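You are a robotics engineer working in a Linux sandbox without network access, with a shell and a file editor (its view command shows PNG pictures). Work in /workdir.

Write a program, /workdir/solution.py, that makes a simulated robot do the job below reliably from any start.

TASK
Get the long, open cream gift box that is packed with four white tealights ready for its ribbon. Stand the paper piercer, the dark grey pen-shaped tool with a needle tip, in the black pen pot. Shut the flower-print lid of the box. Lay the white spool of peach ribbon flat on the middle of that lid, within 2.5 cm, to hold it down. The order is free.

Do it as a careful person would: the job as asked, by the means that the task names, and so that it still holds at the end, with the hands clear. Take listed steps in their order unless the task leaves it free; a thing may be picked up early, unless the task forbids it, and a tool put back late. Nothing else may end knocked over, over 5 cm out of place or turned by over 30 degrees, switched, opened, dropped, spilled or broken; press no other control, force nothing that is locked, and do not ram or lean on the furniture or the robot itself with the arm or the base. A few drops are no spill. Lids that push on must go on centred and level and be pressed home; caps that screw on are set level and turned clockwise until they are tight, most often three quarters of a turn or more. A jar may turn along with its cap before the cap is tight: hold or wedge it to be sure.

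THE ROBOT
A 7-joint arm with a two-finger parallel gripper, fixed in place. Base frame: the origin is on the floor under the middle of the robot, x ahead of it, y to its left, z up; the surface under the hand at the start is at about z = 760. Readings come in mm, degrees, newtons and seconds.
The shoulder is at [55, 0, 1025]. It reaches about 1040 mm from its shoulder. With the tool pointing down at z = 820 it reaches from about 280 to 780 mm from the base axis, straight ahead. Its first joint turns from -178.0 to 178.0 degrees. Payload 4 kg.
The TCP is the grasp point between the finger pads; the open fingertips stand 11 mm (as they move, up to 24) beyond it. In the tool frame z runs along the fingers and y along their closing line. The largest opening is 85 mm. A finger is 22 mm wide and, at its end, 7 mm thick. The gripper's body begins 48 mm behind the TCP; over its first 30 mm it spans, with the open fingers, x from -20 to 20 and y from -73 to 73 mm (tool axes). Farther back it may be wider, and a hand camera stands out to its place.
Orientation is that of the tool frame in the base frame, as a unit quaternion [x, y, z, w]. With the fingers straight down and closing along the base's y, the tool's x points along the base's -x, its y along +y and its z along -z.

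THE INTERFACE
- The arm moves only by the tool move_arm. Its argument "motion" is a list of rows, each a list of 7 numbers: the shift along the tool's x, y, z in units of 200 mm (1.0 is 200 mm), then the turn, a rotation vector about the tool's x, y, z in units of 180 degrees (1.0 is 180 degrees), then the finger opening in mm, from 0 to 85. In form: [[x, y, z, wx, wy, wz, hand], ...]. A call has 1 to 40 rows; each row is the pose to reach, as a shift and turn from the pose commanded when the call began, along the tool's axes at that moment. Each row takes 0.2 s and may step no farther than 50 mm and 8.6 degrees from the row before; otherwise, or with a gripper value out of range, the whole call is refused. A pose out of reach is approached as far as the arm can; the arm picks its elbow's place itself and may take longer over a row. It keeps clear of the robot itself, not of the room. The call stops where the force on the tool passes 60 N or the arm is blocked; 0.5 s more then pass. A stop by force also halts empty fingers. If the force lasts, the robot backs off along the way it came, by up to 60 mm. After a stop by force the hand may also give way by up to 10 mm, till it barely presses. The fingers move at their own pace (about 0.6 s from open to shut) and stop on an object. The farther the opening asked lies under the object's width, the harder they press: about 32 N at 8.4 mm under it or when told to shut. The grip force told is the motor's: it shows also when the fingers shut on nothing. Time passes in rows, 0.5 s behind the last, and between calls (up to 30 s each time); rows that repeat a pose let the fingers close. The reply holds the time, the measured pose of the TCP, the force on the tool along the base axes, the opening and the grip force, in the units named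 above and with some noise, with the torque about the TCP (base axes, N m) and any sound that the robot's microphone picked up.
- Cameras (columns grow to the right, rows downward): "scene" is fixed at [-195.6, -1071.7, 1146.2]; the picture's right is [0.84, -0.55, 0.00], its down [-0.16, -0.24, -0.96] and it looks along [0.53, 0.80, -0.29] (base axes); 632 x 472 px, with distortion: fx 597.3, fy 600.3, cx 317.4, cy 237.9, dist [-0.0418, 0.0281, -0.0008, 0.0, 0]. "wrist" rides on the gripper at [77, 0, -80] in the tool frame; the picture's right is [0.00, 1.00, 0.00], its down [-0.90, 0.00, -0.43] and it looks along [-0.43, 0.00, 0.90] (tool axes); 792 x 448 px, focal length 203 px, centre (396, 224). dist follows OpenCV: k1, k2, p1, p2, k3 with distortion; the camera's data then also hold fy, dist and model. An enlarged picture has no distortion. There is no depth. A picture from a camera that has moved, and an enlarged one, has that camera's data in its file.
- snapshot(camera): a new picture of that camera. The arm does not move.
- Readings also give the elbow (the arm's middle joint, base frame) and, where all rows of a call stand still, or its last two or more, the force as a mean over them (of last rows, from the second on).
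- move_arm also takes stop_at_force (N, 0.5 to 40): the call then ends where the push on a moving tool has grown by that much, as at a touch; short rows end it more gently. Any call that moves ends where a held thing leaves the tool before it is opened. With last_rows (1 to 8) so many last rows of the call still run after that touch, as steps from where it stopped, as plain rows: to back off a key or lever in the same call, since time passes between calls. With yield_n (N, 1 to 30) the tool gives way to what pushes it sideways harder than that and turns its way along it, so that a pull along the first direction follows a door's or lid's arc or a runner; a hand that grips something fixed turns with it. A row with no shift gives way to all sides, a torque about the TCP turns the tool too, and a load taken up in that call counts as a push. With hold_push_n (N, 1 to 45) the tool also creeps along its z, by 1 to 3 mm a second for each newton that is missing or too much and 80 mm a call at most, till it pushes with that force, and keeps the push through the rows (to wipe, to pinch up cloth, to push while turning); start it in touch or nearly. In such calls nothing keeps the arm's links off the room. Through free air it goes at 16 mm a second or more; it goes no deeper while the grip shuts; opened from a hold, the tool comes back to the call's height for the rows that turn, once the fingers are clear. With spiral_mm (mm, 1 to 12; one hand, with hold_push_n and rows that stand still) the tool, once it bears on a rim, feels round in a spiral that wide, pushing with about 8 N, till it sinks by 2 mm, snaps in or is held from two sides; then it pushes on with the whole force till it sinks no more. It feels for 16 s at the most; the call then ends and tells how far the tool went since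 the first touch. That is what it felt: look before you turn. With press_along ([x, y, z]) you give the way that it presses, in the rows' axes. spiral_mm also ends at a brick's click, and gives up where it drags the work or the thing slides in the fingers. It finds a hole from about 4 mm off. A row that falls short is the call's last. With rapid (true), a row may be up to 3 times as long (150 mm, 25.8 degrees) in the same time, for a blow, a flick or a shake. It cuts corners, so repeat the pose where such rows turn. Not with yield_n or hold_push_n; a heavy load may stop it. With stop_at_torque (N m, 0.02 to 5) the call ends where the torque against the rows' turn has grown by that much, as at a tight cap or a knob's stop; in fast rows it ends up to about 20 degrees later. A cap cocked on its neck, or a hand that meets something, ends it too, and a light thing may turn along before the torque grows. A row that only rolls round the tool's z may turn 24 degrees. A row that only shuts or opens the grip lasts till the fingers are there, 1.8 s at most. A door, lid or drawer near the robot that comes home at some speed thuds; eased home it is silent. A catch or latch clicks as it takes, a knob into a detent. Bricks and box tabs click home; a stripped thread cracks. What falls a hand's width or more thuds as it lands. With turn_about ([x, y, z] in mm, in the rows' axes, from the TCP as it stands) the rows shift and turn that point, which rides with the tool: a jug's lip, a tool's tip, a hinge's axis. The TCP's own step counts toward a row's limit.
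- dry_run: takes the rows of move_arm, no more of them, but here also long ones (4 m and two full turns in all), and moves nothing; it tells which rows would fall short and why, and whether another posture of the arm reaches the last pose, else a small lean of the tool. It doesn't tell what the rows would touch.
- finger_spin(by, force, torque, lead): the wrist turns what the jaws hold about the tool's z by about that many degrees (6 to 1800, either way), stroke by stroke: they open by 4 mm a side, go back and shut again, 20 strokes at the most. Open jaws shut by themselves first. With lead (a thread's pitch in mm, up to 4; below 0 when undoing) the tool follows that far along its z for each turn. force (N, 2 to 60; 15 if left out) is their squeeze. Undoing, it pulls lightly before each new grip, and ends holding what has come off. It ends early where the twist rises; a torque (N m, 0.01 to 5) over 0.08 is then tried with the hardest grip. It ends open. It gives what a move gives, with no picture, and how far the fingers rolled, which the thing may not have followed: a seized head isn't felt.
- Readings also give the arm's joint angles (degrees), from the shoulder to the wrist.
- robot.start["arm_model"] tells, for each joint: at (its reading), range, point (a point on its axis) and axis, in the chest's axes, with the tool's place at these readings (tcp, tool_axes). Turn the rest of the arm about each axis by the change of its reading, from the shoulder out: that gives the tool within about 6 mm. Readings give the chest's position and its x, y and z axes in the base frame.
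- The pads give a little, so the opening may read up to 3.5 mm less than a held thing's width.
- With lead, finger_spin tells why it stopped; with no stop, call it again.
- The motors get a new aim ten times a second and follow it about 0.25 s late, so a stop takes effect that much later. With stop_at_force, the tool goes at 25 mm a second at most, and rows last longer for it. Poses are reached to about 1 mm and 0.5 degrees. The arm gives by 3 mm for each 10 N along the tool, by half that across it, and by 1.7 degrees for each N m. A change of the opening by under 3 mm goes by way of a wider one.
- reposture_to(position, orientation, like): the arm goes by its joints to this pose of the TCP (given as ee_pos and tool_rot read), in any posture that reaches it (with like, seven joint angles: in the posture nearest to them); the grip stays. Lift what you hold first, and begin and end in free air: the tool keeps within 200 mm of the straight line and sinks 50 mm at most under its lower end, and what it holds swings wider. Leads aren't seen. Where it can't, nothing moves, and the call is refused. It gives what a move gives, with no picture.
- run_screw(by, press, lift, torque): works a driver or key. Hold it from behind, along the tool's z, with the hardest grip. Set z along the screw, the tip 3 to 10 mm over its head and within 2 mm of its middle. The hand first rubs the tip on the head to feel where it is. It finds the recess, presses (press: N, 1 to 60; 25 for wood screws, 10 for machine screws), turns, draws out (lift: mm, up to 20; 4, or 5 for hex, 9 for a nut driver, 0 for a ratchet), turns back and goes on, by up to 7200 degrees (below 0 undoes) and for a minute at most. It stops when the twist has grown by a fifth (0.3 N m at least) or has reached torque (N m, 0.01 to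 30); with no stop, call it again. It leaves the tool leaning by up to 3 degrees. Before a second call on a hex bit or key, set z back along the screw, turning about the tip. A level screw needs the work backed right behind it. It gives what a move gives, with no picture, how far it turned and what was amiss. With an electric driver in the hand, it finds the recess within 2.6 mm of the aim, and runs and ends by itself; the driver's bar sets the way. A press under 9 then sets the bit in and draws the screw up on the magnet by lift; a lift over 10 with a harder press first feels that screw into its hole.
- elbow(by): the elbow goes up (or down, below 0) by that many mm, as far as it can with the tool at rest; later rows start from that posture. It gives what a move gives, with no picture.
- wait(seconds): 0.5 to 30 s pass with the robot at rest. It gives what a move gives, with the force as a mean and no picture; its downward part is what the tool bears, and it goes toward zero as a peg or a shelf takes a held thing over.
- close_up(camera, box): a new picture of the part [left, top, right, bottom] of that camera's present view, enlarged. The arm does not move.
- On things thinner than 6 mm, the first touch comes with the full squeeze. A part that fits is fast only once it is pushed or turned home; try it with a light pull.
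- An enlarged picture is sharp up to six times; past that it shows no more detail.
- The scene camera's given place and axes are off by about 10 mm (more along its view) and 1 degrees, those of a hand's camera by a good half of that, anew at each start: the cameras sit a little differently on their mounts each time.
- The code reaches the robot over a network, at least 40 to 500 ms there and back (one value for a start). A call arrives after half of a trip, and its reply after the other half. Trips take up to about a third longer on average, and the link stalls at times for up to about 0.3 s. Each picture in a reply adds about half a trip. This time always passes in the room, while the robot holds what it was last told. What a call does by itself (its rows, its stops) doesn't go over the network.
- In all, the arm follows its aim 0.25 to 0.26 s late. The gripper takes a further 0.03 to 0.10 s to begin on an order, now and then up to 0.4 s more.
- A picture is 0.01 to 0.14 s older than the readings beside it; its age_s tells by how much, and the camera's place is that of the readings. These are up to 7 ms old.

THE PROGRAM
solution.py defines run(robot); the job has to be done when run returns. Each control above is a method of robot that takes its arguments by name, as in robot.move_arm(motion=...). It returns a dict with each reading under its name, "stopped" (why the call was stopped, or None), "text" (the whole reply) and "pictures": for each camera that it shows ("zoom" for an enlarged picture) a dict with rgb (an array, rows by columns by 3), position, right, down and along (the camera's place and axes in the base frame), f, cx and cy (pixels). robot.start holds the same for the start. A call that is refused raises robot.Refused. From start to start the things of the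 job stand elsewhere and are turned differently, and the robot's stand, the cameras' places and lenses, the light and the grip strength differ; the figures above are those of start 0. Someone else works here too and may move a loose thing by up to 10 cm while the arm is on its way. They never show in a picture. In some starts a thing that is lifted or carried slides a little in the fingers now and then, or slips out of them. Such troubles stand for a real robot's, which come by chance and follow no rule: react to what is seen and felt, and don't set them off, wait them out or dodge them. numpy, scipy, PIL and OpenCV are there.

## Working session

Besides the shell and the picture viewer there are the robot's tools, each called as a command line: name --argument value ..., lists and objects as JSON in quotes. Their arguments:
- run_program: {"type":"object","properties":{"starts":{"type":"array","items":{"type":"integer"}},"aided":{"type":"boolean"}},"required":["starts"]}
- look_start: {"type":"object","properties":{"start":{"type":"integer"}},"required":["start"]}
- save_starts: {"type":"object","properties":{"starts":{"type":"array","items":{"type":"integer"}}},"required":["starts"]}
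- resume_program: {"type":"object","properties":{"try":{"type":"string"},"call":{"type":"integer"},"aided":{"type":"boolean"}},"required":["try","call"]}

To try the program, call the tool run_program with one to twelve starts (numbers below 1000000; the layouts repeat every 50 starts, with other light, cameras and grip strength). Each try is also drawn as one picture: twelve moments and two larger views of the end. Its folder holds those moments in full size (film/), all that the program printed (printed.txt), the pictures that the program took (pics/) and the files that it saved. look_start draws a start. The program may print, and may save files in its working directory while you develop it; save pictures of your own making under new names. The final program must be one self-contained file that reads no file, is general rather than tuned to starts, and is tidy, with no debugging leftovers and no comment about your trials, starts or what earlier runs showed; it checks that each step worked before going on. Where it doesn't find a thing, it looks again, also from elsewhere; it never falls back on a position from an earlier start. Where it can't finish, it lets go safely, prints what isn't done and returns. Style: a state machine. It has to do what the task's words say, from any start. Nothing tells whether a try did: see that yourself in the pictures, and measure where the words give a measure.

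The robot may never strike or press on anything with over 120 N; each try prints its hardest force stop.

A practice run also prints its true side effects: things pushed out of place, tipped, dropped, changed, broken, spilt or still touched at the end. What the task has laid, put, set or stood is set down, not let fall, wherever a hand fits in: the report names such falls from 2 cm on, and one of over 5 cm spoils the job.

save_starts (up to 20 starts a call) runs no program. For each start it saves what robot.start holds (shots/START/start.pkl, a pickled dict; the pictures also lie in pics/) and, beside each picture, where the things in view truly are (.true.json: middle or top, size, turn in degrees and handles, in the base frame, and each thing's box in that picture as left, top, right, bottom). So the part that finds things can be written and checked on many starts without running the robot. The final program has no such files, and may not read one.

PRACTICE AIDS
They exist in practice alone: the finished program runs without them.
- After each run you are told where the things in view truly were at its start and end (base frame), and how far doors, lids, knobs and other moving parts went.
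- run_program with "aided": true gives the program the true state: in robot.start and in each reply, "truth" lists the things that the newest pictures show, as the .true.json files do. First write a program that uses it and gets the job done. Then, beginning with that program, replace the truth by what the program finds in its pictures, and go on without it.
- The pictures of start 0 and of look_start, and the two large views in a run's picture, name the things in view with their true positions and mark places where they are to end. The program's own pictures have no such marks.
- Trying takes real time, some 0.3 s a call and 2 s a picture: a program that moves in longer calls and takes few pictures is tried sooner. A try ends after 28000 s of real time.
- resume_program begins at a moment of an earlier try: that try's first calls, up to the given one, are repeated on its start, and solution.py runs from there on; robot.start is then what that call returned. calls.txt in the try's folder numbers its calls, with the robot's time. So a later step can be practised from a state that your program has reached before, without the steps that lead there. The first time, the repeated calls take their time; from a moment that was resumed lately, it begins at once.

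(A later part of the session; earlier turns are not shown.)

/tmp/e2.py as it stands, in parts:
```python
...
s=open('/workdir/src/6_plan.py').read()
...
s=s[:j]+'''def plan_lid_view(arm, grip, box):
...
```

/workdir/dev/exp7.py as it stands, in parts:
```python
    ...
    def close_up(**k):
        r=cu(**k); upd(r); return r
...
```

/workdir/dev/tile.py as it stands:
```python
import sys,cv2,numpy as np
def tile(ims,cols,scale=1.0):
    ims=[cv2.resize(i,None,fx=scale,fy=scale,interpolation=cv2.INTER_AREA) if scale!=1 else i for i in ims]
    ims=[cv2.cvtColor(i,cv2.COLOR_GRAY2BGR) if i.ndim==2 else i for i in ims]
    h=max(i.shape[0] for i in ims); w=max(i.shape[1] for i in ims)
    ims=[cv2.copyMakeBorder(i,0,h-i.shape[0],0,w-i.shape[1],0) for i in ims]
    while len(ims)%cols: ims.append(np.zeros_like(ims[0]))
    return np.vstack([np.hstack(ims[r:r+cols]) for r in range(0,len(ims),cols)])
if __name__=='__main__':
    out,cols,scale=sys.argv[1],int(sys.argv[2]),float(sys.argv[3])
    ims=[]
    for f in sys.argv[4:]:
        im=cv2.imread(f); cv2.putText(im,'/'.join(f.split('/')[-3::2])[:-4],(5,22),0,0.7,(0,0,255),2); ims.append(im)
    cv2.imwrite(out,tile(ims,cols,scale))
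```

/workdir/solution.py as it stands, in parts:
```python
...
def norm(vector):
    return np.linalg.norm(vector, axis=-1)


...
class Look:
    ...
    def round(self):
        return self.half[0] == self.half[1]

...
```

```bash
cd /workdir; for s in 13 5 9 7; do echo "=== $s"; awk '/^-- take_spool/{p=1} p' runs/029_start$s/trace.txt | grep -v ' pic$' | sed 's/ move / /; s/, /,/g' | cut -c1-175 | head -27 | grep -v 'refine\|away'; done
```

```text
=== 13
-- take_spool 
      plan_winding [SpoolGrip(heading=242.0,tilt=0) Winding(sweep=138,roll=([ 0.,-0., 0.]),draw=([5.7547184 ,5.55726696,0.        ]))] 1.5s
112 14 t 267.9 [526.9,-415.7,822.3] F [-1.1,-0.1,-0.7] w 85.3 [-31,56,24,62,-22,66,-63] 
114 9 t 270.7 [526.4,-415.6,777.4] F [-1.0,-0.1,-0.9] w 85.3 [-31,59,24,64,-23,61,-62] 
115 8 t 273.0 [513.3,-441.7,778.0] F [0.3,-0.4,-0.2] w 85.3 [-34,60,24,62,-23,62,-60] 
116 7 t 275.5 [513.4,-440.4,770.8] F [-0.1,0.3,0.7] w 85.3 [-34,60,23,62,-23,62,-60] stopped in row 7: the force on the tool changed by as much a
117 1 t 276.4 [513.9,-441.2,771.8] F [-0.1,0.5,0.0] w 85.3 [-34,60,23,62,-23,62,-60] 
118 3 t 277.9 [514.0,-441.3,772.3] F [0.3,-0.4,2.2] w 82.9 [-34,60,24,62,-23,62,-60] 
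119 40 t 286.6 [519.7,-435.3,772.2] F [0.4,-0.2,3.7] w 82.9 [-24,65,47,62,-45,69,-170] 
120 6 t 290.6 [517.8,-433.9,772.3] F [1.1,-0.6,3.0] w 82.9 [-16,88,100,64,-92,100,-176] 
121 5 t 291.5 [517.8,-433.9,772.2] F [1.0,-0.8,3.4] w 82.9 [-16,88,100,64,-92,100,-176] 
!! SETBACK the arm did not get to its aim
-- recover 
122 2 t 292.7 [517.9,-433.6,772.3] F [0.1,0.6,1.9] w 82.9 [-16,84,93,64,-86,95,-176] stopped in row 2: the force on the tool changed by as much a
123 3 t 294.4 [847.1,698.2,799.3] F [23.8,3.0,-11.4] w 0.1 [76,100,112,53,36,-28,-140] stopped in row 2: the force on the tool passed its limit at 
124 8 t 295.2 [857.4,547.7,956.7] F [43.3,20.6,-9.6] w 0.1 [91,96,102,75,59,4,-127] stopped in row 1: the arm was blocked; the commanded pose is
125 20 t 296.7 [384.7,700.3,1026.1] F [-37.2,8.7,6.0] w 0.1 [135,102,106,98,21,-21,-91] stopped in row 1: the arm was blocked; the commanded pose is
126 3 t 299.0 [524.3,687.7,1033.7] F [-0.3,0.3,-0.6] w 0.1 [125,92,100,89,33,-7,-92] stopped in row 3: the arm was blocked; the commanded pose is
127 repo 0 t 305.9 [637.9,208.0,961.2] F [-0.1,0.4,-0.5] w 0.1 [36,12,3,90,-1,68,1] 
-- find_spool 
128 8 t 308.9 [483.6,152.9,1070.3] F [0.8,0.8,0.3] w 0.1 [48,-13,-16,103,17,80,-46] stopped in row 8: the arm was blocked; the commanded pose is
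129 1 t 310.3 [483.5,153.0,1070.2] F [0.2,0.1,0.9] w 0.1 [48,-13,-16,103,17,80,-46] stopped in row 1: the arm was blocked; the commanded pose is
130 repo 0 t 313.5 [689.4,106.9,943.1] F [-1.2,0.7,-0.3] w 0.1 [19,12,0,89,0,69,0] 
131 29 t 320.5 [227.4,-393.1,1170.2] F [-1.2,-0.1,-0.1] w 0.1 [-25,-35,57,89,11,83,16] stopped in row 29: the arm was blocked; the commanded pose i
132 4 t 322.5 [235.7,-414.1,1070.9] F [-0.1,-0.5,0.4] w 0.1 [-10,-29,74,97,12,77,15] stopped in row 4: the arm was blocked; the commanded pose is
=== 5
-- take_spool 
      plan_winding [SpoolGrip(heading=-26.00000000000002,tilt=40) Winding(sweep=88,roll=([-8.33590045,-8.6320776 , 0.        ]),draw=([ 0.,-0., 0.]))] 0.4s
112 9 t 271.2 [525.5,-617.5,827.4] F [0.2,0.2,-0.4] w 85.0 [-81,65,-44,69,33,23,18] 
114 10 t 274.4 [525.6,-617.4,782.8] F [0.5,0.6,1.3] w 85.0 [-81,69,-42,70,34,19,18] 
115 8 t 276.7 [551.0,-629.3,782.1] F [-0.2,1.0,0.5] w 85.0 [-78,71,-43,63,33,22,19] 
116 6 t 278.9 [550.7,-630.2,775.4] F [-0.1,0.3,1.1] w 85.0 [-78,72,-43,63,33,22,19] stopped in row 6: the force on the tool changed by as much a
117 1 t 279.8 [550.9,-629.0,776.4] F [0.7,0.3,0.3] w 85.0 [-78,72,-42,63,33,22,19] 
118 3 t 281.4 [550.8,-628.9,776.5] F [0.5,0.7,0.1] w 82.6 [-78,72,-42,63,34,22,19] 
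119 30 t 288.2 [545.5,-637.0,776.5] F [0.6,-1.7,0.0] w 82.6 [-34,84,38,18,1,70,-79] 
120 5 t 289.9 [544.6,-636.0,799.5] F [0.0,0.0,-1.1] w 82.6 [-34,82,38,19,1,71,-78] 
121 wait 0 t 292.2 [544.4,-636.3,798.9] F [-1.3,0.3,-0.2] w 82.6 [-34,82,38,19,1,71,-78] 
      weight 0.200 0.0s
122 3 t 293.5 [545.7,-636.0,826.2] F [0.3,0.0,0.0] w 82.6 [-34,80,38,18,1,74,-76] 
-- bring_spool 
123 11 t 296.5 [448.2,-449.7,846.3] F [1.2,-0.4,-0.8] w 82.6 [-22,72,42,40,-4,94,-114] 
!! SETBACK the shut box is no longer where it was
-- recover 
125 11 t 301.7 [543.1,-635.7,821.6] F [1.2,0.7,-0.1] w 82.6 [-33,79,37,21,2,71,-77] 
126 13 t 305.3 [544.3,-637.8,776.7] F [-0.1,-0.7,1.0] w 82.6 [-34,84,37,20,2,69,-79] stopped in row 13: the force on the tool changed by as much 
127 3 t 306.6 [544.2,-637.6,776.5] F [-0.4,0.1,-0.4] w 85.1 [-34,83,37,20,2,69,-79] 
128 8 t 309.0 [545.5,-637.3,826.6] F [-0.2,0.3,0.0] w 85.1 [-34,80,37,18,2,73,-76] 
129 17 t 313.3 [332.6,-356.5,1069.5] F [0.4,-0.1,0.8] w 85.1 [-43,12,12,90,-3,68,2] 
130 repo 0 t 314.8 [332.5,-357.7,1069.5] F [-0.1,-0.4,-0.1] w 85.1 [-52,12,2,89,0,68,1] 
-- shut_lid 
131 14 t 318.3 [345.1,-406.5,896.1] F [1.3,-0.3,-0.4] w 85.1 [-33,35,21,90,2,56,-91] 
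=== 9
-- take_spool 
      plan_winding [SpoolGrip(heading=18.0,tilt=40) Winding(sweep=74,roll=([  0.,-25.,  0.]),draw=([0.,0.,0.]))] 0.2s
112 15 t 250.5 [865.7,-194.4,826.9] F [-0.4,0.2,-0.7] w 85.3 [-31,68,-26,49,-7,36,50] 
114 9 t 253.3 [863.8,-193.9,781.2] F [0.0,-0.3,0.3] w 85.3 [-32,72,-26,50,-7,32,52] 
115 8 t 255.7 [890.8,-186.0,782.8] F [-0.1,-0.3,0.7] w 85.3 [-28,75,-25,41,-6,36,50] 
116 7 t 257.8 [891.1,-186.3,775.2] F [1.3,0.3,2.0] w 85.3 [-28,76,-25,41,-6,36,51] 
117 1 t 258.7 [891.1,-186.3,775.2] F [0.5,0.2,1.8] w 85.3 [-28,76,-25,41,-6,36,51] 
118 3 t 260.1 [891.0,-187.0,776.5] F [-1.1,-0.2,3.6] w 82.6 [-28,76,-25,41,-6,36,51] 
119 25 t 266.0 [891.3,-211.9,776.8] F [-3.3,-1.5,5.6] w 82.9 [4,83,48,23,-16,54,-56] 
120 5 t 267.7 [890.2,-210.0,796.7] F [-1.0,-0.1,-0.2] w 82.9 [4,82,48,24,-15,55,-55] 
121 wait 0 t 269.8 [890.1,-210.1,796.2] F [-0.6,0.0,0.1] w 82.9 [4,82,48,24,-15,55,-55] 
      weight -0.100 0.0s
122 3 t 271.4 [890.9,-210.3,823.0] F [-0.9,-0.7,-0.9] w 82.9 [4,80,47,22,-15,58,-54] 
-- bring_spool 
123 19 t 275.9 [549.0,-290.2,845.2] F [1.3,0.3,-0.3] w 82.5 [-81,66,-61,85,18,46,73] 
!! SETBACK the shut box is no longer where it was
-- recover 
125 19 t 282.3 [890.2,-209.5,818.8] F [-0.3,0.0,0.2] w 82.8 [4,80,51,23,-19,57,-53] 
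126 13 t 285.7 [891.9,-210.6,778.3] F [0.7,-0.3,0.5] w 82.8 [4,84,51,23,-19,55,-56] stopped in row 13: the force on the tool changed by as much 
127 3 t 287.0 [891.7,-210.8,777.9] F [-0.2,0.1,0.3] w 85.0 [4,84,51,23,-19,55,-55] 
128 8 t 289.2 [891.3,-209.9,827.4] F [0.1,0.2,-0.5] w 85.0 [4,80,50,22,-18,58,-53] 
129 19 t 294.0 [494.5,-111.1,1068.2] F [-0.5,-0.1,-0.5] w 85.0 [10,12,31,91,-8,69,8] 
130 repo 0 t 296.4 [496.8,-110.6,1070.1] F [0.6,0.0,0.2] w 85.0 [-12,12,3,89,-1,68,1] 
-- shut_lid 
131 9 t 298.9 [540.3,-212.3,885.0] F [0.1,0.0,-0.1] w 85.0 [-42,32,-12,100,-15,37,63] 
=== 7
-- take_spool 
      plan_winding [SpoolGrip(heading=242.0,tilt=0) Winding(sweep=138,roll=([ 17.36645926,-17.98349501,  0.        ]),draw=([0.,0.,0.]))] 1.8s
112 9 t 269.6 [461.7,-417.8,823.2] F [-0.8,0.3,0.0] w 84.9 [-35,50,21,74,-18,59,-59] 
114 10 t 273.0 [461.8,-417.8,777.6] F [0.9,0.5,0.1] w 84.9 [-36,53,19,76,-18,54,-59] 
115 7 t 275.4 [448.2,-443.2,777.8] F [0.0,-0.7,-0.5] w 84.9 [-40,54,19,74,-18,55,-56] 
116 7 t 277.8 [448.6,-442.8,770.9] F [-0.8,0.8,0.5] w 84.9 [-39,55,18,74,-19,54,-56] stopped in row 7: the force on the tool changed by as much a
117 1 t 278.8 [448.2,-441.8,771.7] F [-0.2,0.2,-0.1] w 84.9 [-39,55,18,74,-18,54,-56] 
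118 3 t 280.4 [448.8,-441.6,772.7] F [0.7,0.5,1.8] w 82.8 [-39,55,19,74,-18,54,-56] 
119 40 t 289.2 [465.6,-459.9,772.5] F [-0.9,0.3,2.5] w 82.6 [-28,62,45,69,-44,65,-163] 
120 6 t 291.1 [465.3,-459.9,772.5] F [0.3,0.0,3.6] w 82.6 [-24,67,59,69,-56,72,-175] 
121 5 t 292.9 [465.9,-459.6,794.3] F [0.7,-0.2,0.5] w 82.6 [-23,66,61,68,-56,74,-175] 
122 wait 0 t 295.2 [465.8,-459.6,793.9] F [-0.7,-0.3,0.1] w 82.6 [-23,66,61,68,-56,74,-175] 
      weight -0.100 0.0s
123 3 t 296.6 [466.1,-460.3,820.7] F [0.6,-0.2,-1.0] w 82.6 [-22,65,65,67,-57,79,-175] 
-- bring_spool 
124 25 t 298.5 [451.9,-462.6,821.1] F [0.6,0.6,0.0] w 82.6 [-21,86,106,67,-92,108,-175] 
!! SETBACK the arm did not get to its aim
-- recover 
125 2 t 299.7 [467.0,-459.5,817.7] F [0.1,0.9,0.1] w 82.6 [-19,83,100,67,-87,102,-169] 
126 13 t 303.3 [465.6,-460.8,772.6] F [-0.4,0.1,0.4] w 82.6 [-19,86,97,69,-89,98,-168] stopped in row 13: the force on the tool changed by as much 
127 3 t 304.7 [465.8,-460.8,772.5] F [-0.4,0.0,1.2] w 85.3 [-19,86,97,69,-89,98,-168] 
128 8 t 307.1 [465.6,-460.3,822.4] F [0.7,-0.2,0.4] w 85.3 [-19,82,99,67,-86,101,-168] 
129 27 t 309.1 [462.6,-456.0,924.8] F [0.4,0.3,0.3] w 85.3 [-22,75,106,60,-85,111,-175] 
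130 8 t 310.4 [460.4,-454.8,942.1] F [0.6,-0.2,-1.1] w 85.3 [-23,77,114,59,-91,118,-176] 
131 repo 0 t 320.1 [356.4,-338.2,1069.6] F [-0.2,0.6,0.5] w 85.3 [-49,12,0,89,0,69,0] 
```

```bash
cd /workdir; sed -n '118,126p' runs/029_start9/calls.txt; cat runs/029_start9/pics/000_scene.json | head -c 700; echo; cat > dev/mini.py <<'E'
import numpy as np, cv2
from scipy.spatial.transform import Rotation
UP=np.array([0,0,1.])
def level(h): return np.array([np.cos(np.radians(h)),np.sin(np.radians(h)),0])
class M:
    def __init__(s,robot,opening=72):
        s.r=robot; s.last=robot.start; s.o=opening; s.p=np.array(s.last['ee_pos'],float); s.R=Rotation.from_quat(s.last['tool_rot']).as_matrix(); s.p0=s.p.copy(); s.T={}; s.cam=robot.snapshot(camera='scene'); s.upd(s.cam); s.cam=s.cam['pictures']['scene']; s.b0=s.box()
    def upd(s,r):
        for t in r.get('truth',[]): s.T[t['name']]=t
    def box(s): return np.array(s.T['flowered gift box lid']['pivot'])
    def path(s,pts,spins=None,**k):
        spins=[0]*len(pts) if spins is None else spins
        Z=lambda a: Rotation.from_euler('z',a,degrees=True).as_matrix()
        rows=[[*(s.R.T@(p-s.p)/200),*(Rotation.from_matrix(s.R.T@Z(a)@s.R).as_rotvec()/np.pi),s.o] for p,a in zip(pts,spins)]
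        s.last=s.r.move_arm(motion=np.array(rows).tolist(),**k); s.p=np.array(pts[-1]); s.R=Z(spins[-1])@s.R
        if s.last['stopped'] or np.linalg.norm(s.p-s.last['ee_pos'])>6:
            print('STOP',str(s.last['stopped'])[:50],end=' '); s.p=np.array(s.last['ee_pos'],float); s.R=Rotation.from_quat(s.last['tool_rot']).as_matrix()
    def go(s,p,step=10,spin=0,**k):
        n=int(max(np.linalg.norm(p-s.p)/step,abs(spin)/6))+1
        s.path([s.p+(p-s.p)*(i+1)/n for i in range(n)],[spin*(i+1)/n for i in range(n)],**k)
    def state(s,label):
        r=s.r.wait(seconds=1); s.upd(s.r.snapshot(camera='scene'))
        print(label,'F%.1f,%.1f,%.1f'%tuple(r['force']),'b%d,%d,%d'%tuple((s.box()-s.b0).round()),end=' | ')
    def zoom(s,p,half=55):
        c=s.cam; d=np.array(p)-c['position']; z=d@c['along']; u=c['cx']+c['f']*(d@c['right'])/z; v=c['cy']+c['f']*(d@c['down'])/z
        s.r.close_up(camera='scene',box=[int(max(u-half,0)),int(max(v-half*.75,0)),int(min(u+half,632)),int(min(v+half*.75,472))])
E
cat dev/mini.py > solution.py; cat >> solution.py <<'E'
def run(robot):
    m=M(robot); snag=[860,-200,785]; m.zoom(snag)
    for k in (40,80,110,140):
        m.go(m.p0+np.array([-k,0,0.])); m.state(k); m.zoom(np.array(snag)-[k/3,0,0])
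    print()
E
```

```text
118 260.1 s move_arm
119 266.0 s move_arm
120 267.7 s move_arm
121 269.8 s wait
122 271.4 s move_arm
123 275.9 s move_arm
124 276.1 s close_up
125 282.3 s move_arm
126 285.7 s move_arm
{"position": [387.0, -1119.7, 1247.7], "right": [0.9892, -0.1464, 0.0], "down": [-0.0633, -0.428, -0.9016], "along": [0.132, 0.8918, -0.4327], "f": 569.8, "cx": 317.4, "cy": 237.9, "fy": 572.6, "dist": [-0.0418, 0.0281, -0.0008, 0.0, 0], "model": "radial", "age_s": 0.015}
```

resume_program --try "029_start9" --call 122 --aided true

```text
start 9: the program ran to its end; ended at 288 s after 18 calls; force stops 0; side effects: grid pad was pushed out of place; peach spool is still touched; peach ribbon is still touched; picture: runs/030_start9/film.png
truly, at the start (base frame, mm): paper piercer middle [730.0, -265.0, 771.0], turned -63.0 degrees; pen pot top [463.0, -578.0, 764.0], turned -168.0 degrees; flowered gift box lid middle [665.0, -207.0, 806.0], turned to 110.7 degrees (shut 0.0, open 135.0); peach ribbon spool middle [892.0, -187.0, 766.0], turned 2.0 degrees; tealight middle [636.0, -193.0, 773.0], turned -23.0 degrees; tealight middle [643.0, -230.0, 773.0], turned 44.0 degrees; flowered gift box middle [639.0, -212.0, 775.0], turned -79.0 degrees; tealight middle [629.0, -156.0, 773.0], turned -90.0 degrees; tealight middle [650.0, -268.0, 773.0], turned 111.0 degrees; grid pad middle [719.0, -297.0, 763.0], turned -90.0 degrees; pencil middle [472.0, -548.0, 849.0], turned -106.0 degrees; bone folder middle [678.0, -406.0, 768.0], turned -148.0 degrees; pen middle [443.0, -557.0, 835.0], turned -48.0 degrees; marker pen middle [480.0, -577.0, 831.0], turned -62.0 degrees; pen middle [435.0, -583.0, 835.0], turned 14.0 degrees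; finished gift middle [795.0, -341.0, 782.0], turned -131.0 degrees
truly, at the end (base frame, mm): paper piercer middle [467.0, -585.0, 819.0], turned 10.0 degrees; pen pot top [463.0, -578.0, 764.0], turned -168.0 degrees; flowered gift box lid middle [554.0, -242.0, 784.0], turned to -0.0 degrees (shut 0.0, open 135.0); peach ribbon spool middle [751.0, -211.0, 813.0], turned -71.0 degrees; ribbon middle [752.0, -212.0, 809.0], its own corners [[720.0, -217.0, 818.0], [720.0, -218.0, 809.0], [715.0, -225.0, 817.0], [716.0, -216.0, 819.0]], 33% lying open; finished gift middle [731.0, -343.0, 782.0], turned -121.0 degrees; grid pad middle [649.0, -313.0, 762.0], turned -80.0 degrees; bead pot lid middle [810.0, -42.0, 784.0], turned -90.0 degrees; bead pot middle [813.0, -42.0, 773.0], turned -90.0 degrees; flowered gift box middle [557.0, -241.0, 774.0], turned -70.0 degrees; tealight middle [974.0, -210.0, 771.0], turned 112.0 degrees; tealight middle [974.0, -164.0, 771.0], turned 46.0 degrees; tealight middle [973.0, -118.0, 771.0], turned -21.0 degrees; green gift box lid middle [933.0, -390.0, 779.0], turned to -0.0 degrees (shut 0.0, open 135.0); bone folder middle [628.0, -426.0, 768.0], turned -139.0 degrees; green gift box middle [935.0, -390.0, 769.0], turned -87.0 degrees
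truly, parts that move: flowered gift box lid turns from 0 (shut) to 135 (open) degrees: 110.7 at the start, -0 to 110.7 on the way, -0 at the end; green gift box lid turns from 0 (shut) to 135 (open) degrees: -0 at the start, -0 to -0 on the way, -0 at the end
40 F1.2,0.5,-1.0 b0,0,0 | 80 F0.7,0.0,-1.5 b-21,-8,0 | 110 F0.8,-0.2,-1.3 b-47,-19,0 | 140 F0.7,0.9,-0.8 b-74,-32,0 |
```

```bash
cd /workdir; P=runs/030_start9/pics; ls $P | tr '\n' ' '; python dev/tile.py view/a.png 3 0.7 $(ls $P/*zoom.png | tail -5) runs/030_start9/film/$(ls runs/030_start9/film | tail -1)
```

```text
151_scene.json 151_scene.png 152_zoom.json 152_zoom.png 155_scene.json 155_scene.png 156_zoom.json 156_zoom.png 159_scene.json 159_scene.png 160_zoom.json 160_zoom.png 163_scene.json 163_scene.png 164_zoom.json 164_zoom.png 167_scene.json 167_scene.png 168_zoom.json 168_zoom.png 
```

View /workdir/view/a.png

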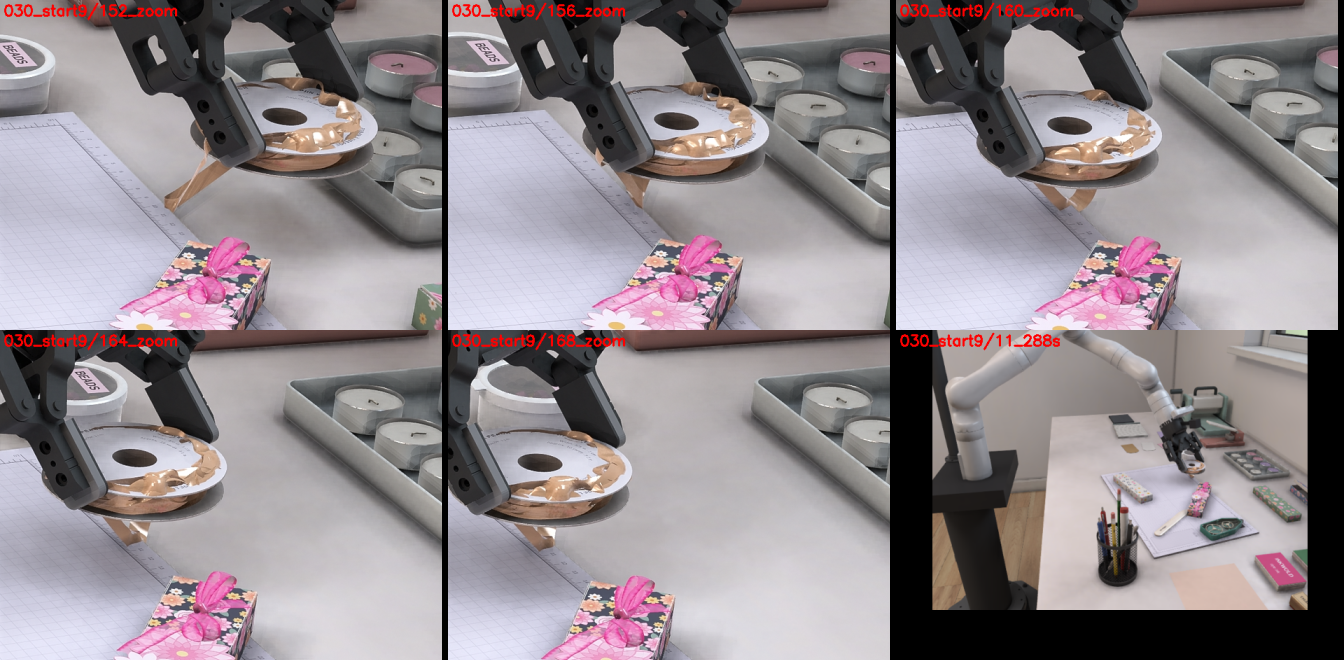

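```bash
cd /workdir && ls && wc -l src/* && cat dev/build.sh && ls runs | tail -20
```

```text
dev
pics
runs
shots
solution.py
src
start0
view
  145 src/1_core.py
  206 src/2_arm.py
  177 src/3_eye.py
  315 src/4_find.py
  167 src/5_pot.py
  192 src/6_plan.py
  378 src/7_job.py
 1580 total
#!/bin/sh
cd /workdir
if [ "$1" = final ]; then cat src/[1-7]*.py > solution.py; else cat src/[1-7]*.py dev/spy.py > solution.py; fi
python -c "import ast;ast.parse(open('solution.py').read())" && wc -l solution.py
025_start13
025_start5
025_start7
025_start9
026_start13
026_start7
026_start9
027_start13
027_start5
027_start7
027_start9
028_start13
028_start5
028_start7
028_start9
029_start13
029_start5
029_start7
029_start9
030_start9
```

```bash
cd /workdir && cat src/1_core.py src/2_arm.py
```

```text
"""Get the tealight gift box ready for its ribbon.

A state machine shuts the lid, stands the paper piercer in the pen pot and lays
the ribbon spool on the lid. Things are found with the hand camera, looked at
again right before they are touched, and every step is checked afterwards.
Lengths are in mm, angles in degrees, forces in N.
"""
from collections import Counter
from contextlib import suppress
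from dataclasses import dataclass, replace
from functools import lru_cache
from itertools import combinations, product

import cv2
import numpy as np
from scipy import ndimage, optimize
from scipy.spatial.transform import Rotation

UP = np.array([0.0, 0.0, 1.0])
TABLE = 760.0
CLUTTER_HEIGHT = 45.0               # of the things that lie about on the table
OPEN = 85.0

BOX_LENGTH, BOX_WIDTH, BOX_HEIGHT = 162.0, 40.0, 20.0
TEALIGHT_RADIUS, TEALIGHT_PITCH, TEALIGHT_TOP = 18.0, 38.2, 16.0
SPOOL_RADIUS, SPOOL_HOLE, SPOOL_HEIGHT = 41.5, 10.0, 13.0
PIERCER_LENGTH, BARREL_LENGTH, PIERCER_RADIUS = 133.0, 111.0, 5.0
POT_RADIUS, POT_HEIGHT, POT_FLOOR, PENS_HEIGHT = 40.0, 98.0, 4.0, 180.0
PAD_LENGTH, PAD_WIDTH, PAD_HEIGHT = 433.0, 279.0, 5.0

BACK_HOLD = 15.0                    # from the piercer's back end to the pinch
OVER_PENS = PENS_HEIGHT + 8         # the needle's height before it goes down
PEN_CLEARANCE = 7.0                 # a leaning pen slips at a light touch
ROUND_PIERCER = 24.0                # the opening with which the fingers go down round it
LET_GO = 15.0                       # the opening that frees it between the pens
ON_SPOOL = 72.0                     # the opening asked to hold the spool


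class Setback(Exception):
    """A step did not go as planned; the state machine looks again and retries."""


# --------------------------------------------------------------------------
# Geometry
# --------------------------------------------------------------------------

def norm(vector):
    return np.linalg.norm(vector, axis=-1)


def wrap(angle):
    return (angle + 180.0) % 360.0 - 180.0


def bearing(vector):
    return float(np.degrees(np.arctan2(vector[1], vector[0])))


def level(heading):
    """The horizontal unit vector of that heading."""
    return np.array([np.cos(np.radians(heading)), np.sin(np.radians(heading)), 0.0])


def at_height(point, z):
    return np.array([point[0], point[1], z], float)


def apart(a, b):
    """Horizontal distance."""
    return norm(np.asarray(a)[..., :2] - np.asarray(b)[..., :2])


def turn(axis, angle):
    return cv2.Rodrigues(np.asarray(axis, float) * np.radians(angle))[0]


def angle_between(a, b):
    return np.degrees(np.arccos(np.clip((np.trace(a.T @ b) - 1) / 2, -1, 1)))


def attitude(heading, tilt=0.0):
    """Tool axes with the camera on the side of `heading` and the fingers leaning that way."""
    return turn(UP, heading) @ turn([0, 1, 0], -tilt) @ np.diag([1.0, -1.0, -1.0])


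def ring(centre, radius):
    return centre + radius * np.array([level(heading) for heading in range(0, 360, 30)])


def grid(centre, half, cell):
    """Points of a level square grid, indexed [row along y, column along x]."""
    steps = np.arange(-half, half + cell / 2, cell)
    x, y = np.meshgrid(steps, steps)
    return np.dstack([x, y, np.zeros_like(x)]) + centre


# --------------------------------------------------------------------------
# The hand's shape, in tool axes
# --------------------------------------------------------------------------

def finger_reach(opening):
    """How far the fingertips stand beyond the TCP; their links swing as they close."""
    return np.sqrt(57.2 ** 2 - (opening / 2 - 5.1) ** 2) - 32.7


def fingertip_pose(point, axes, opening, edge=0.0):
    """The TCP's place that brings the fingertips, `edge` along their width, to that point."""
    return point - axes @ [edge, 0.0, finger_reach(opening)]


def bar(start, end, half_thickness, half_width, spacing):
    """Points on the faces of a bar that runs between two (y, z) places."""
    start, end = np.array([0, *start], float), np.array([0, *end], float)
    along = end - start
    across = np.cross([1.0, 0, 0], along) / norm(along)
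    sizes = (norm(along), 2 * half_thickness, 2 * half_width)
    a, b, c = np.meshgrid(*(np.linspace(-1, 1, int(size / spacing) + 2) for size in sizes))
    on_face = np.max(np.abs([a, b, c]), axis=0) == 1
    return (start + np.outer((a[on_face] + 1) / 2, along)
            + np.outer(b[on_face] * half_thickness, across)
            + np.outer(c[on_face] * half_width, [1, 0, 0]))


@lru_cache(maxsize=None)
def hand_parts(opening):
    """Surface points of the pads, finger links and palm, one array for each convex part."""
    gap, tip = opening / 2, finger_reach(opening)
    crank = np.array([57.0, -64.0]) + np.array([4.0, -22.0]) * opening / OPEN
    finger = [bar((gap + 3.5, tip), (gap + 3.5, tip - 38), 3.5, 11, 5),
              bar((gap + 10.5, tip - 6), (gap + 10.5, tip - 38), 3.5, 11, 5),
              bar((gap + 2, tip - 44), (gap + 32, tip - 46), 7, 13, 6),
              bar((gap + 25, tip - 47), crank, 7, 13, 7),
              bar((gap + 7, tip - 45), (13, -77), 7, 19, 8)]
    return finger + [part * [1, -1, 1] for part in finger] + [bar((0, -48), (0, -95), 40, 20, 9)]


@lru_cache(maxsize=None)
def hand_points(opening):
    return np.vstack(hand_parts(opening))


# Spheres (x, y, z, radius) round the hand, its camera and the wrist.
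HAND_SPHERES = np.array([(0, 45, -50, 32), (0, -45, -50, 32), (0, 0, -70, 40), (77, 0, -95, 28),
                         (0, 0, -125, 58), (45, 0, -150, 48), (0, 0, -200, 50), (0, 0, -255, 52),
                         (0, 0, -310, 58)], float)


# --------------------------------------------------------------------------
# The arm
# --------------------------------------------------------------------------

class Arm:
    """Moves the tool by absolute poses, in easy postures and clear of the pen pot."""

    def __init__(self, robot):
        self.robot = robot
        self.reading = robot.start
        model = robot.start["arm_model"]
        points = np.array(model["point"])
        self.shoulder = at_height(points[0], points[1][2]) + robot.start["chest position"]
        self.upper_arm = norm(points[3] - points[1])
        self.forearm = norm(points[5] - points[3])
        self.hand_length = norm(model["tcp"] - points[5])
        self.opening = OPEN
        self.load = np.zeros((0, 4))
        self.pot = None
        self.position, self.axes = self.measured
        self.arrivals = 0

    @property
    def measured(self):
        return (np.array(self.reading["ee_pos"], float),
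                Rotation.from_quat(self.reading["tool_rot"]).as_matrix())

    @property
    def pose(self):
        return self.position, self.axes

    @property
    def width(self):
        return self.reading["width"]

    @property
    def holding(self):
        return self.width > self.opening + 6

    def outward(self, point):
        return bearing(point - self.shoulder)

    def posture(self, position, axes):
        """Joint angles, elbow and wrist with the elbow on top; None out of reach."""
        wrist = position - self.hand_length * axes[:, 2]
        span = wrist - self.shoulder
        cosine = ((span @ span - self.upper_arm ** 2 - self.forearm ** 2)
                  / (2 * self.upper_arm * self.forearm))
        if abs(cosine) > 1:
            return None
        bend = np.arccos(cosine)
        lean = np.arccos(span[2] / norm(span)) - np.arctan2(
            self.forearm * np.sin(bend), self.upper_arm + self.forearm * cosine)
        swing = np.arctan2(span[1], span[0])
        out = np.array([np.cos(swing), np.sin(swing), 0.0])
        side = np.array([-out[1], out[0], 0.0])
        ahead = out * np.sin(lean + bend) + UP * np.cos(lean + bend)
        under = out * np.cos(lean + bend) - UP * np.sin(lean + bend)
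        x, y, z = axes.T
        twist = np.arctan2(-z @ side, z @ under)
        hinge = side * np.cos(twist) + under * np.sin(twist)
        joints = [swing, lean, 0.0, bend, twist, np.arccos(np.clip(z @ ahead, -1, 1)),
                  np.arctan2(x @ hinge, -y @ hinge)]
        return np.degrees(joints), wrist - self.forearm * ahead, wrist

    def strain(self, position, axes):
        """How awkward a pose is for the joints; infinite near a limit or a singularity."""
        posture = self.posture(position, axes)
        if posture is None:
            return np.inf
        bend, twist, flex, roll = posture[0][3:]
        if not (16 <= bend <= 132 and 18 <= flex <= 112 and abs(twist) <= 115 and abs(roll) <= 172):
            return np.inf
        return ((twist / 90) ** 2 + (roll / 120) ** 2 + ((flex - 65) / 70) ** 2
                + ((bend - 75) / 80) ** 2)

    def pot_gap(self, position, axes, opening=None):
        """The room between the arm, with what it holds, and the pens; a pot not yet found may be anywhere."""
        side = (self.opening if opening is None else opening) / 2 + 6
        spheres = np.vstack([HAND_SPHERES, self.load, (0, side, 5, 22), (0, -side, 5, 22)])
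        centres, radii = spheres[:, :3] @ axes.T + position, spheres[:, 3]
        posture = self.posture(position, axes)
        if posture is not None:
            centres = np.vstack([centres, np.linspace(posture[2], posture[1], 5)])
            radii = np.append(radii, np.linspace(60, 110, 5))
        beside = 0 if self.pot is None else np.maximum(apart(centres, self.pot) - POT_RADIUS - 8, 0)
        above = np.maximum(centres[:, 2] - TABLE - PENS_HEIGHT, 0)
        return np.min(np.hypot(beside, above) - radii)

    def effort(self, poses, opening, least_gap=8.0):
        """The worst strain of those poses, and more the nearer one of them comes to the pot."""
        worst = max(self.strain(*pose) for pose in poses)
        if worst == np.inf:
            return worst
        gap = min(self.pot_gap(*pose, opening) for pose in poses)
        return worst + (max(55 - gap, 0) / 15) ** 2 if gap >= least_gap else np.inf

    def within_reach(self, position, axes):
        """That place, drawn toward the shoulder as far as the outstretched arm needs."""
        span = position - self.hand_length * axes[:, 2] - self.shoulder
        longest = 0.985 * (self.upper_arm + self.forearm)
        excess = norm(span[:2]) - np.sqrt(max(longest ** 2 - span[2] ** 2, 0))
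        return position - level(bearing(span)) * max(excess, 0)

    def leg(self, start, end, step, swing=7.0, curved=False):
        """Poses from start to end. The hand turns the way round that spares its last joint."""
        (p0, a0), (p1, a1) = start, end
        out0, out1 = self.outward(p0), self.outward(p1)
        spin = (wrap(bearing(a1[:, 1]) + 90 - out1) - wrap(bearing(a0[:, 1]) + 90 - out0)
                + wrap(out1 - out0))
        if angle_between(a0, a1) < 20:
            spin = wrap(spin)
        rest = Rotation.from_matrix(a0.T @ turn(UP, -spin) @ a1).as_rotvec(degrees=True)
        length = norm(p1 - p0) * (1.3 if curved else 1.0)
        count = int(np.ceil(max(length / step, (abs(spin) + norm(rest)) / swing, 1e-3)))
        poses = []
        for share in np.arange(1, count + 1) / count:
            position = p0 + (p1 - p0) * share
            axes = turn(UP, spin * share) @ a0 @ turn(rest, share)
            if curved and share < 1:
                radius = np.interp(share, [0, 1], [apart(p0, self.shoulder), apart(p1, self.shoulder)])
                round_base = self.shoulder + level(out0 + wrap(out1 - out0) * share) * radius
                position = self.within_reach(at_height(round_base, position[2]), axes)
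            poses.append((position, axes))
        return poses

    def note(self, reading, aim):
        """Take in a reply, keep track of the commanded pose, and tell whether the aim was reached."""
        self.reading = reading
        position, axes = self.measured
        arrived = (not reading["stopped"] and norm(position - aim[0]) < 6
                   and angle_between(axes, aim[1]) < 2)
        self.arrivals = self.arrivals + 1 if arrived else 0
        trust = max(1 / (self.arrivals + 1), 0.25)
        error = Rotation.from_matrix(aim[1].T @ axes).as_rotvec(degrees=True)
        self.position = aim[0] + (position - aim[0]) * trust
        self.axes = aim[1] @ turn(error, trust)
        return arrived

    def follow(self, poses, **guards):
        """Run through the poses; tell whether the last one was reached."""
        for first in range(0, len(poses), 40):
            part = poses[first:first + 40]
            rows = [[*(self.axes.T @ (position - self.position) / 200),
                     *(Rotation.from_matrix(self.axes.T @ axes).as_rotvec() / np.pi), self.opening]
                    for position, axes in part]
            if not self.note(self.robot.move_arm(motion=np.array(rows).tolist(), **guards), part[-1]):
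                return False
        return True

    def move(self, position, axes=None, step=20.0, **guards):
        """Go in a straight line; tell whether the tool got there."""
        return self.follow(self.leg(self.pose, (position, self.axes if axes is None else axes), step), **guards)

    def touch(self, position, axes=None, force=3.0, step=2.5):
        """Go slowly toward that place; tell whether something stopped the tool on the way."""
        return not self.move(position, axes, step, stop_at_force=force)

    def fingers(self, opening):
        self.opening = opening
        self.follow([self.pose] * 3)
        return self.width

    def weight(self):
        """The downward pull on the tool at rest."""
        return -self.robot.wait(seconds=1.5)["force"][2]

    def route(self, start, end, height=0.0, step=35.0):
        """Up, across and down: the lowest way from that height on that clears the pot."""
        wanted = min(60.0, self.pot_gap(*start) - 3, self.pot_gap(*end) - 3)
        lowest = max(height, min(start[0][2], end[0][2]))
        for z in np.arange(lowest, max(lowest, TABLE + 380) + 1, 35):
            over_start, over_end = ((self.within_reach(at_height(p, max(p[2], z)), a), a)
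                                    for p, a in (start, end))
            poses = self.leg(over_start, over_end, step, curved=True)
            if over_start[0][2] > start[0][2]:
                poses = self.leg(start, over_start, step) + poses
            if over_end[0][2] > end[0][2]:
                poses += self.leg(over_end, end, step)
            if min(self.pot_gap(*pose) for pose in poses) >= wanted:
                break
        return poses

    def travel(self, position, axes, height=TABLE + 95):
        """Take the empty hand through free air to that pose; if it sticks, by way of the plain posture."""
        if not self.follow(self.route(self.pose, (position, axes), height)):
            self.unwind()
            if not self.follow(self.route(self.pose, (position, axes), height)):
                raise Setback("the arm did not get to its aim")

    def carry(self, poses):
        if not (self.follow(poses) and self.holding):
            raise Setback("the arm did not get to its aim" if self.holding else "what was held slipped out")

    def unwind(self):
        """Rise, and take the plain posture: elbow on top, camera facing away from the base."""
        out = self.outward(self.position)
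        position, axes = at_height(self.shoulder + level(out) * 450, TABLE + 310), attitude(out, 10)
        if not self.follow(self.route(self.pose, (position, axes), TABLE + 160)):
            self.move(self.within_reach(at_height(self.position, position[2]), self.axes))
        with suppress(self.robot.Refused):
            self.note(self.robot.reposture_to(
                position=position.tolist(), orientation=Rotation.from_matrix(axes).as_quat().tolist(),
                like=self.posture(position, axes)[0].tolist()), (position, axes))
```

```bash
cd /workdir && cat src/6_plan.py
```

```text
# --------------------------------------------------------------------------
# Choosing grips
# --------------------------------------------------------------------------

def placed_hand(pose, opening):
    """Points of the hand and of the wrist's underside at that pose."""
    position, axes = pose
    wrist = HAND_SPHERES[2:, :3] @ axes.T - np.outer(HAND_SPHERES[2:, 3], UP)
    return np.vstack([hand_points(opening)[::3] @ axes.T, wrist]) + position


def cheapest(options, what):
    """Of (cost, option) pairs, the option with the least finite cost."""
    cost, option = min(options, key=lambda entry: entry[0], default=(np.inf, None))
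    if cost == np.inf:
        raise Setback(f"there is no way to {what}")
    return option


def plan_lid_push(arm, box, hinge_side):
    """Poses for the shut fingertips: down behind the open lid, then round its hinge onto the box."""
    back = level(hinge_side)
    hinge = box.foot + back * BOX_WIDTH / 2 + UP * BOX_HEIGHT
    places = [hinge + back * 36 + UP * 70, hinge + back * 36 + UP * 24]
    for angle in np.radians(np.arange(115, 4, -5)):
        places.append(hinge + 30 * (UP * np.sin(angle) - back * np.cos(angle)) + back * np.sin(angle) + UP * np.cos(angle))
    options = []
    for (side, tilt), shift in product([(180, 0), *product([0], range(0, 41, 5))], (0, -25, 25, -50, 50)):
        axes, aside = attitude(hinge_side + side, tilt), level(hinge_side + 90) * shift
        poses = [(fingertip_pose(place + aside, axes, 0, 11 if side else -11), axes) for place in places]
        options.append((arm.effort(poses[::4], 0) + (tilt / 20) ** 2 + side / 180 + abs(shift) / 15, poses))
    return cheapest(options, "reach the lid")


def plan_top_grip(arm, table, piercer, failed):
    """A pose with the fingers on both sides of the barrel, clear of its neighbours."""
    options = []
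    for shift, side, tilt in product(range(-24, 33, 8), (0, 180), range(-30, 51, 5)):
        axes = attitude(piercer.heading + side, tilt)
        spot = piercer.foot + level(piercer.heading) * shift
        position = fingertip_pose(spot, axes, ROUND_PIERCER, -np.clip(tilt, -11, 11))
        cost = (arm.effort([(position, axes), (position + UP * 50, axes)], ROUND_PIERCER) + (tilt / 25) ** 2
                + abs(shift) / 30 + table.crowding(placed_hand((position, axes), ROUND_PIERCER), -3) / 2
                + 3 * sum(apart(position, place) < 14 for place in failed))
        options.append((cost, (position, axes)))
    return cheapest(options, "reach the piercer")


def back_grip_cost(arm, table, insertion, piercer, margin):
    """How awkward it is to take the piercer by its back end as it lies, and to bring it over the pot."""
    grip = insertion.grip
    position, axes = grip.pose(piercer)
    body = grip.point(np.arange(0, PIERCER_LENGTH, 20.0)) @ axes.T + position
    if table.crowding(np.vstack([body, placed_hand((position, axes), ROUND_PIERCER)]), margin) > 0:
        return np.inf
    raising = grip.raising(position, piercer.heading)
    cost = arm.effort([(position, axes), (position + UP * 50, axes), *raising[3::4]], ROUND_PIERCER, 5 + margin)
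    if cost == np.inf:
        return cost
    return cost + max(arm.strain(*pose) for pose in arm.route(raising[-1], insertion.hover))


def moved_along(pose, before, after):
    """The tool's pose when the thing in its grip has gone from one place to another."""
    spin = turn(UP, after.heading - before.heading)
    return after.foot + spin @ (pose[0] - before.foot), spin @ pose[1]


def plan_staging(arm, table, insertion, piercer, top_grip):
    """A bare place for the piercer, and a heading there, at which its back end can be taken."""
    spots = table.points[::7, ::7].reshape(-1, 3)
    spots = spots[(table.room(spots) > 50) & (apart(spots, arm.pot) > 150) & (apart(spots, arm.pot) < 480)]
    rough = []
    for spot, heading in product(spots, range(0, 360, 15)):
        if table.room(spot + np.outer([-190, -130, -65, 80], level(heading))).min() > 35:
            staged = Sighting(PIERCER, at_height(spot, TABLE), heading)
            cost = (arm.strain(*insertion.grip.pose(staged)) + arm.strain(*moved_along(top_grip, piercer, staged))
                    + apart(spot, piercer.foot) / 300 + apart(spot, arm.pot) / 400 - min(table.room(spot), 130) / 100)
            if cost < np.inf:
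                rough.append((cost, staged))
    options = []
    for cost, staged in sorted(rough, key=lambda entry: entry[0]):
        laying = moved_along(top_grip, piercer, staged)
        cost += arm.effort([laying], ROUND_PIERCER, 45)
        if cost < np.inf:
            cost += back_grip_cost(arm, table, insertion, staged, 25)
        if cost < np.inf:
            way = arm.route(top_grip, laying, top_grip[0][2] + CLUTTER_HEIGHT)
            cost += max(arm.strain(*pose) + (pose[0][2] - TABLE) / 60 for pose in way)
        if cost < np.inf:
            options.append((cost, staged))
        if len(options) == 25:
            break
    return cheapest(options, "lay the piercer ready")


@dataclass(frozen=True)
class SpoolGrip:
    """The lying spool taken across its rim."""
    heading: float
    tilt: float

    def pose(self, foot, spin=0.0):
        """The fingertips' lowest corners level with that foot, the pads beside its middle."""
        axes, edge = attitude(self.heading + spin, self.tilt), min(self.tilt / 2, 7)
        return fingertip_pose(foot, axes, OPEN, -edge) + UP * np.sin(np.radians(self.tilt)) * (11 - edge), axes

    def entry(self, foot):
        """The open fingers barely span the spool, so they come down behind its middle and slide in."""
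        return self.pose(foot - level(self.heading) * 28 + UP * 7)


@dataclass
class Winding:
    """A clockwise turn that frees the spool from the pad's edge.

    It winds the ribbon in while a finger swings round and wedges the pad off. Rolling along
    the edge at first, and drawing away from it later, keeps the pad from being shoved far.
    """
    sweep: float
    roll: np.ndarray
    draw: np.ndarray

    def shift(self, angle):
        return self.roll * min(angle / 60, 1) + self.draw * np.clip((angle - 45) / 45, 0, 1)

    def poses(self, grip, foot, step):
        return [grip.pose(foot + self.shift(angle), -angle) for angle in [*np.arange(step, self.sweep, step), self.sweep]]


def away_from_pad(pad, spool, margin):
    """The way off the pad's edge if that may be caught between the spool's flanges, else None."""
    if spool.foot[2] > TABLE + PAD_HEIGHT or not 0 < beyond_pad(pad, spool.foot) < SPOOL_RADIUS + margin:
        return None
    return level(max(range(0, 360, 2), key=lambda heading: beyond_pad(pad, spool.foot + level(heading))))


def spool_grip_cost(arm, table, pad, spool, grip, failed):
    """How awkward a grip is, and how near it brings the fingers to the spool's neighbours and the pad's edge."""
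    poses = [grip.entry(spool.foot), grip.pose(spool.foot)]
    cost = arm.effort([*poses, grip.entry(spool.foot + UP * 45)], OPEN) + (grip.tilt / 25) ** 2
    if cost == np.inf:
        return cost
    fingertips = spool.foot + np.outer([-46, 46], level(grip.heading + 90))
    on_pad = spool.foot[2] < TABLE + 3 and beyond_pad(pad, fingertips).min() < 15
    return (cost + max(table.crowding(placed_hand(pose, OPEN), -3) for pose in poses) / 2 + 10 * on_pad
            + 4 * sum(abs(wrap(grip.heading - other.heading)) < 25 for other in failed))


def plan_spool_grip(arm, table, pad, spool, failed):
    grips = [SpoolGrip(heading, tilt) for heading, tilt in product(range(0, 360, 10), range(0, 56, 5))]
    return cheapest([(spool_grip_cost(arm, table, pad, spool, grip, failed), grip) for grip in grips], "reach the spool")


def plan_winding(arm, table, pad, spool, away, failed):
    """A grip, skewed from the way off the pad, and a turn that brings a finger as far round to the edge as it can."""
    options = []
    for side, skew, tilt in product((0, 180), (18, 0, -18, 50, 90), range(0, 56, 5)):
        grip = SpoolGrip(bearing(away) + side + skew, tilt)
        grip_cost = spool_grip_cost(arm, table, pad, spool, grip, failed)
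        for end, roll, draw in product((120, 100, 80, 70, 62, 56, 50, 40), (25, 12, 0), (8, 0)):
            winding = Winding(skew + end, np.cross(away, UP) * roll, away * draw)
            cost = grip_cost + (140 - winding.sweep) / 20 + max(70 - end, 0) / 3 + (25 - roll) / 20 + (8 - draw) / 30
            if cost < np.inf:
                cost += arm.effort(winding.poses(grip, spool.foot, 90), OPEN)
            if cost < np.inf:
                cost += (max(table.crowding(placed_hand(pose, OPEN), -3) for pose in winding.poses(grip, spool.foot, 20))
                         + table.crowding(ring(spool.foot + winding.shift(90), SPOOL_RADIUS), -3)) / 3
            options.append((cost, (grip, winding)))
    return cheapest(options, "free the spool from the pad")


def plan_lid_view(arm, grip, box):
    """A pose beside the box from which the camera sees both its ends past the held spool."""
    options = []
    for heading in range(0, 360, 10):
        pose = SpoolGrip(heading, max(grip.tilt, 25)).pose(box.foot + UP * (BOX_HEIGHT + 45) - level(heading) * 120)
        options.append((arm.effort([pose], OPEN) + 3 * (level(heading) @ level(box.heading)) ** 4, pose))
    return cheapest(options, "see the lid")


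def plan_laying(arm, grip, box):
    """The grip turned so that it suits the arm over the lid, with the fingers beside the box if they can be."""
    options = []
    for heading in range(0, 360, 10):
        turned = replace(grip, heading=heading)
        pose = turned.pose(box.foot + UP * BOX_HEIGHT)
        options.append((arm.effort([pose], OPEN) + (angle_between(arm.axes, pose[1]) / 120) ** 2
                        - (level(heading) @ level(box.heading)) ** 2, turned))
    return cheapest(options, "bring the spool over the lid")
```

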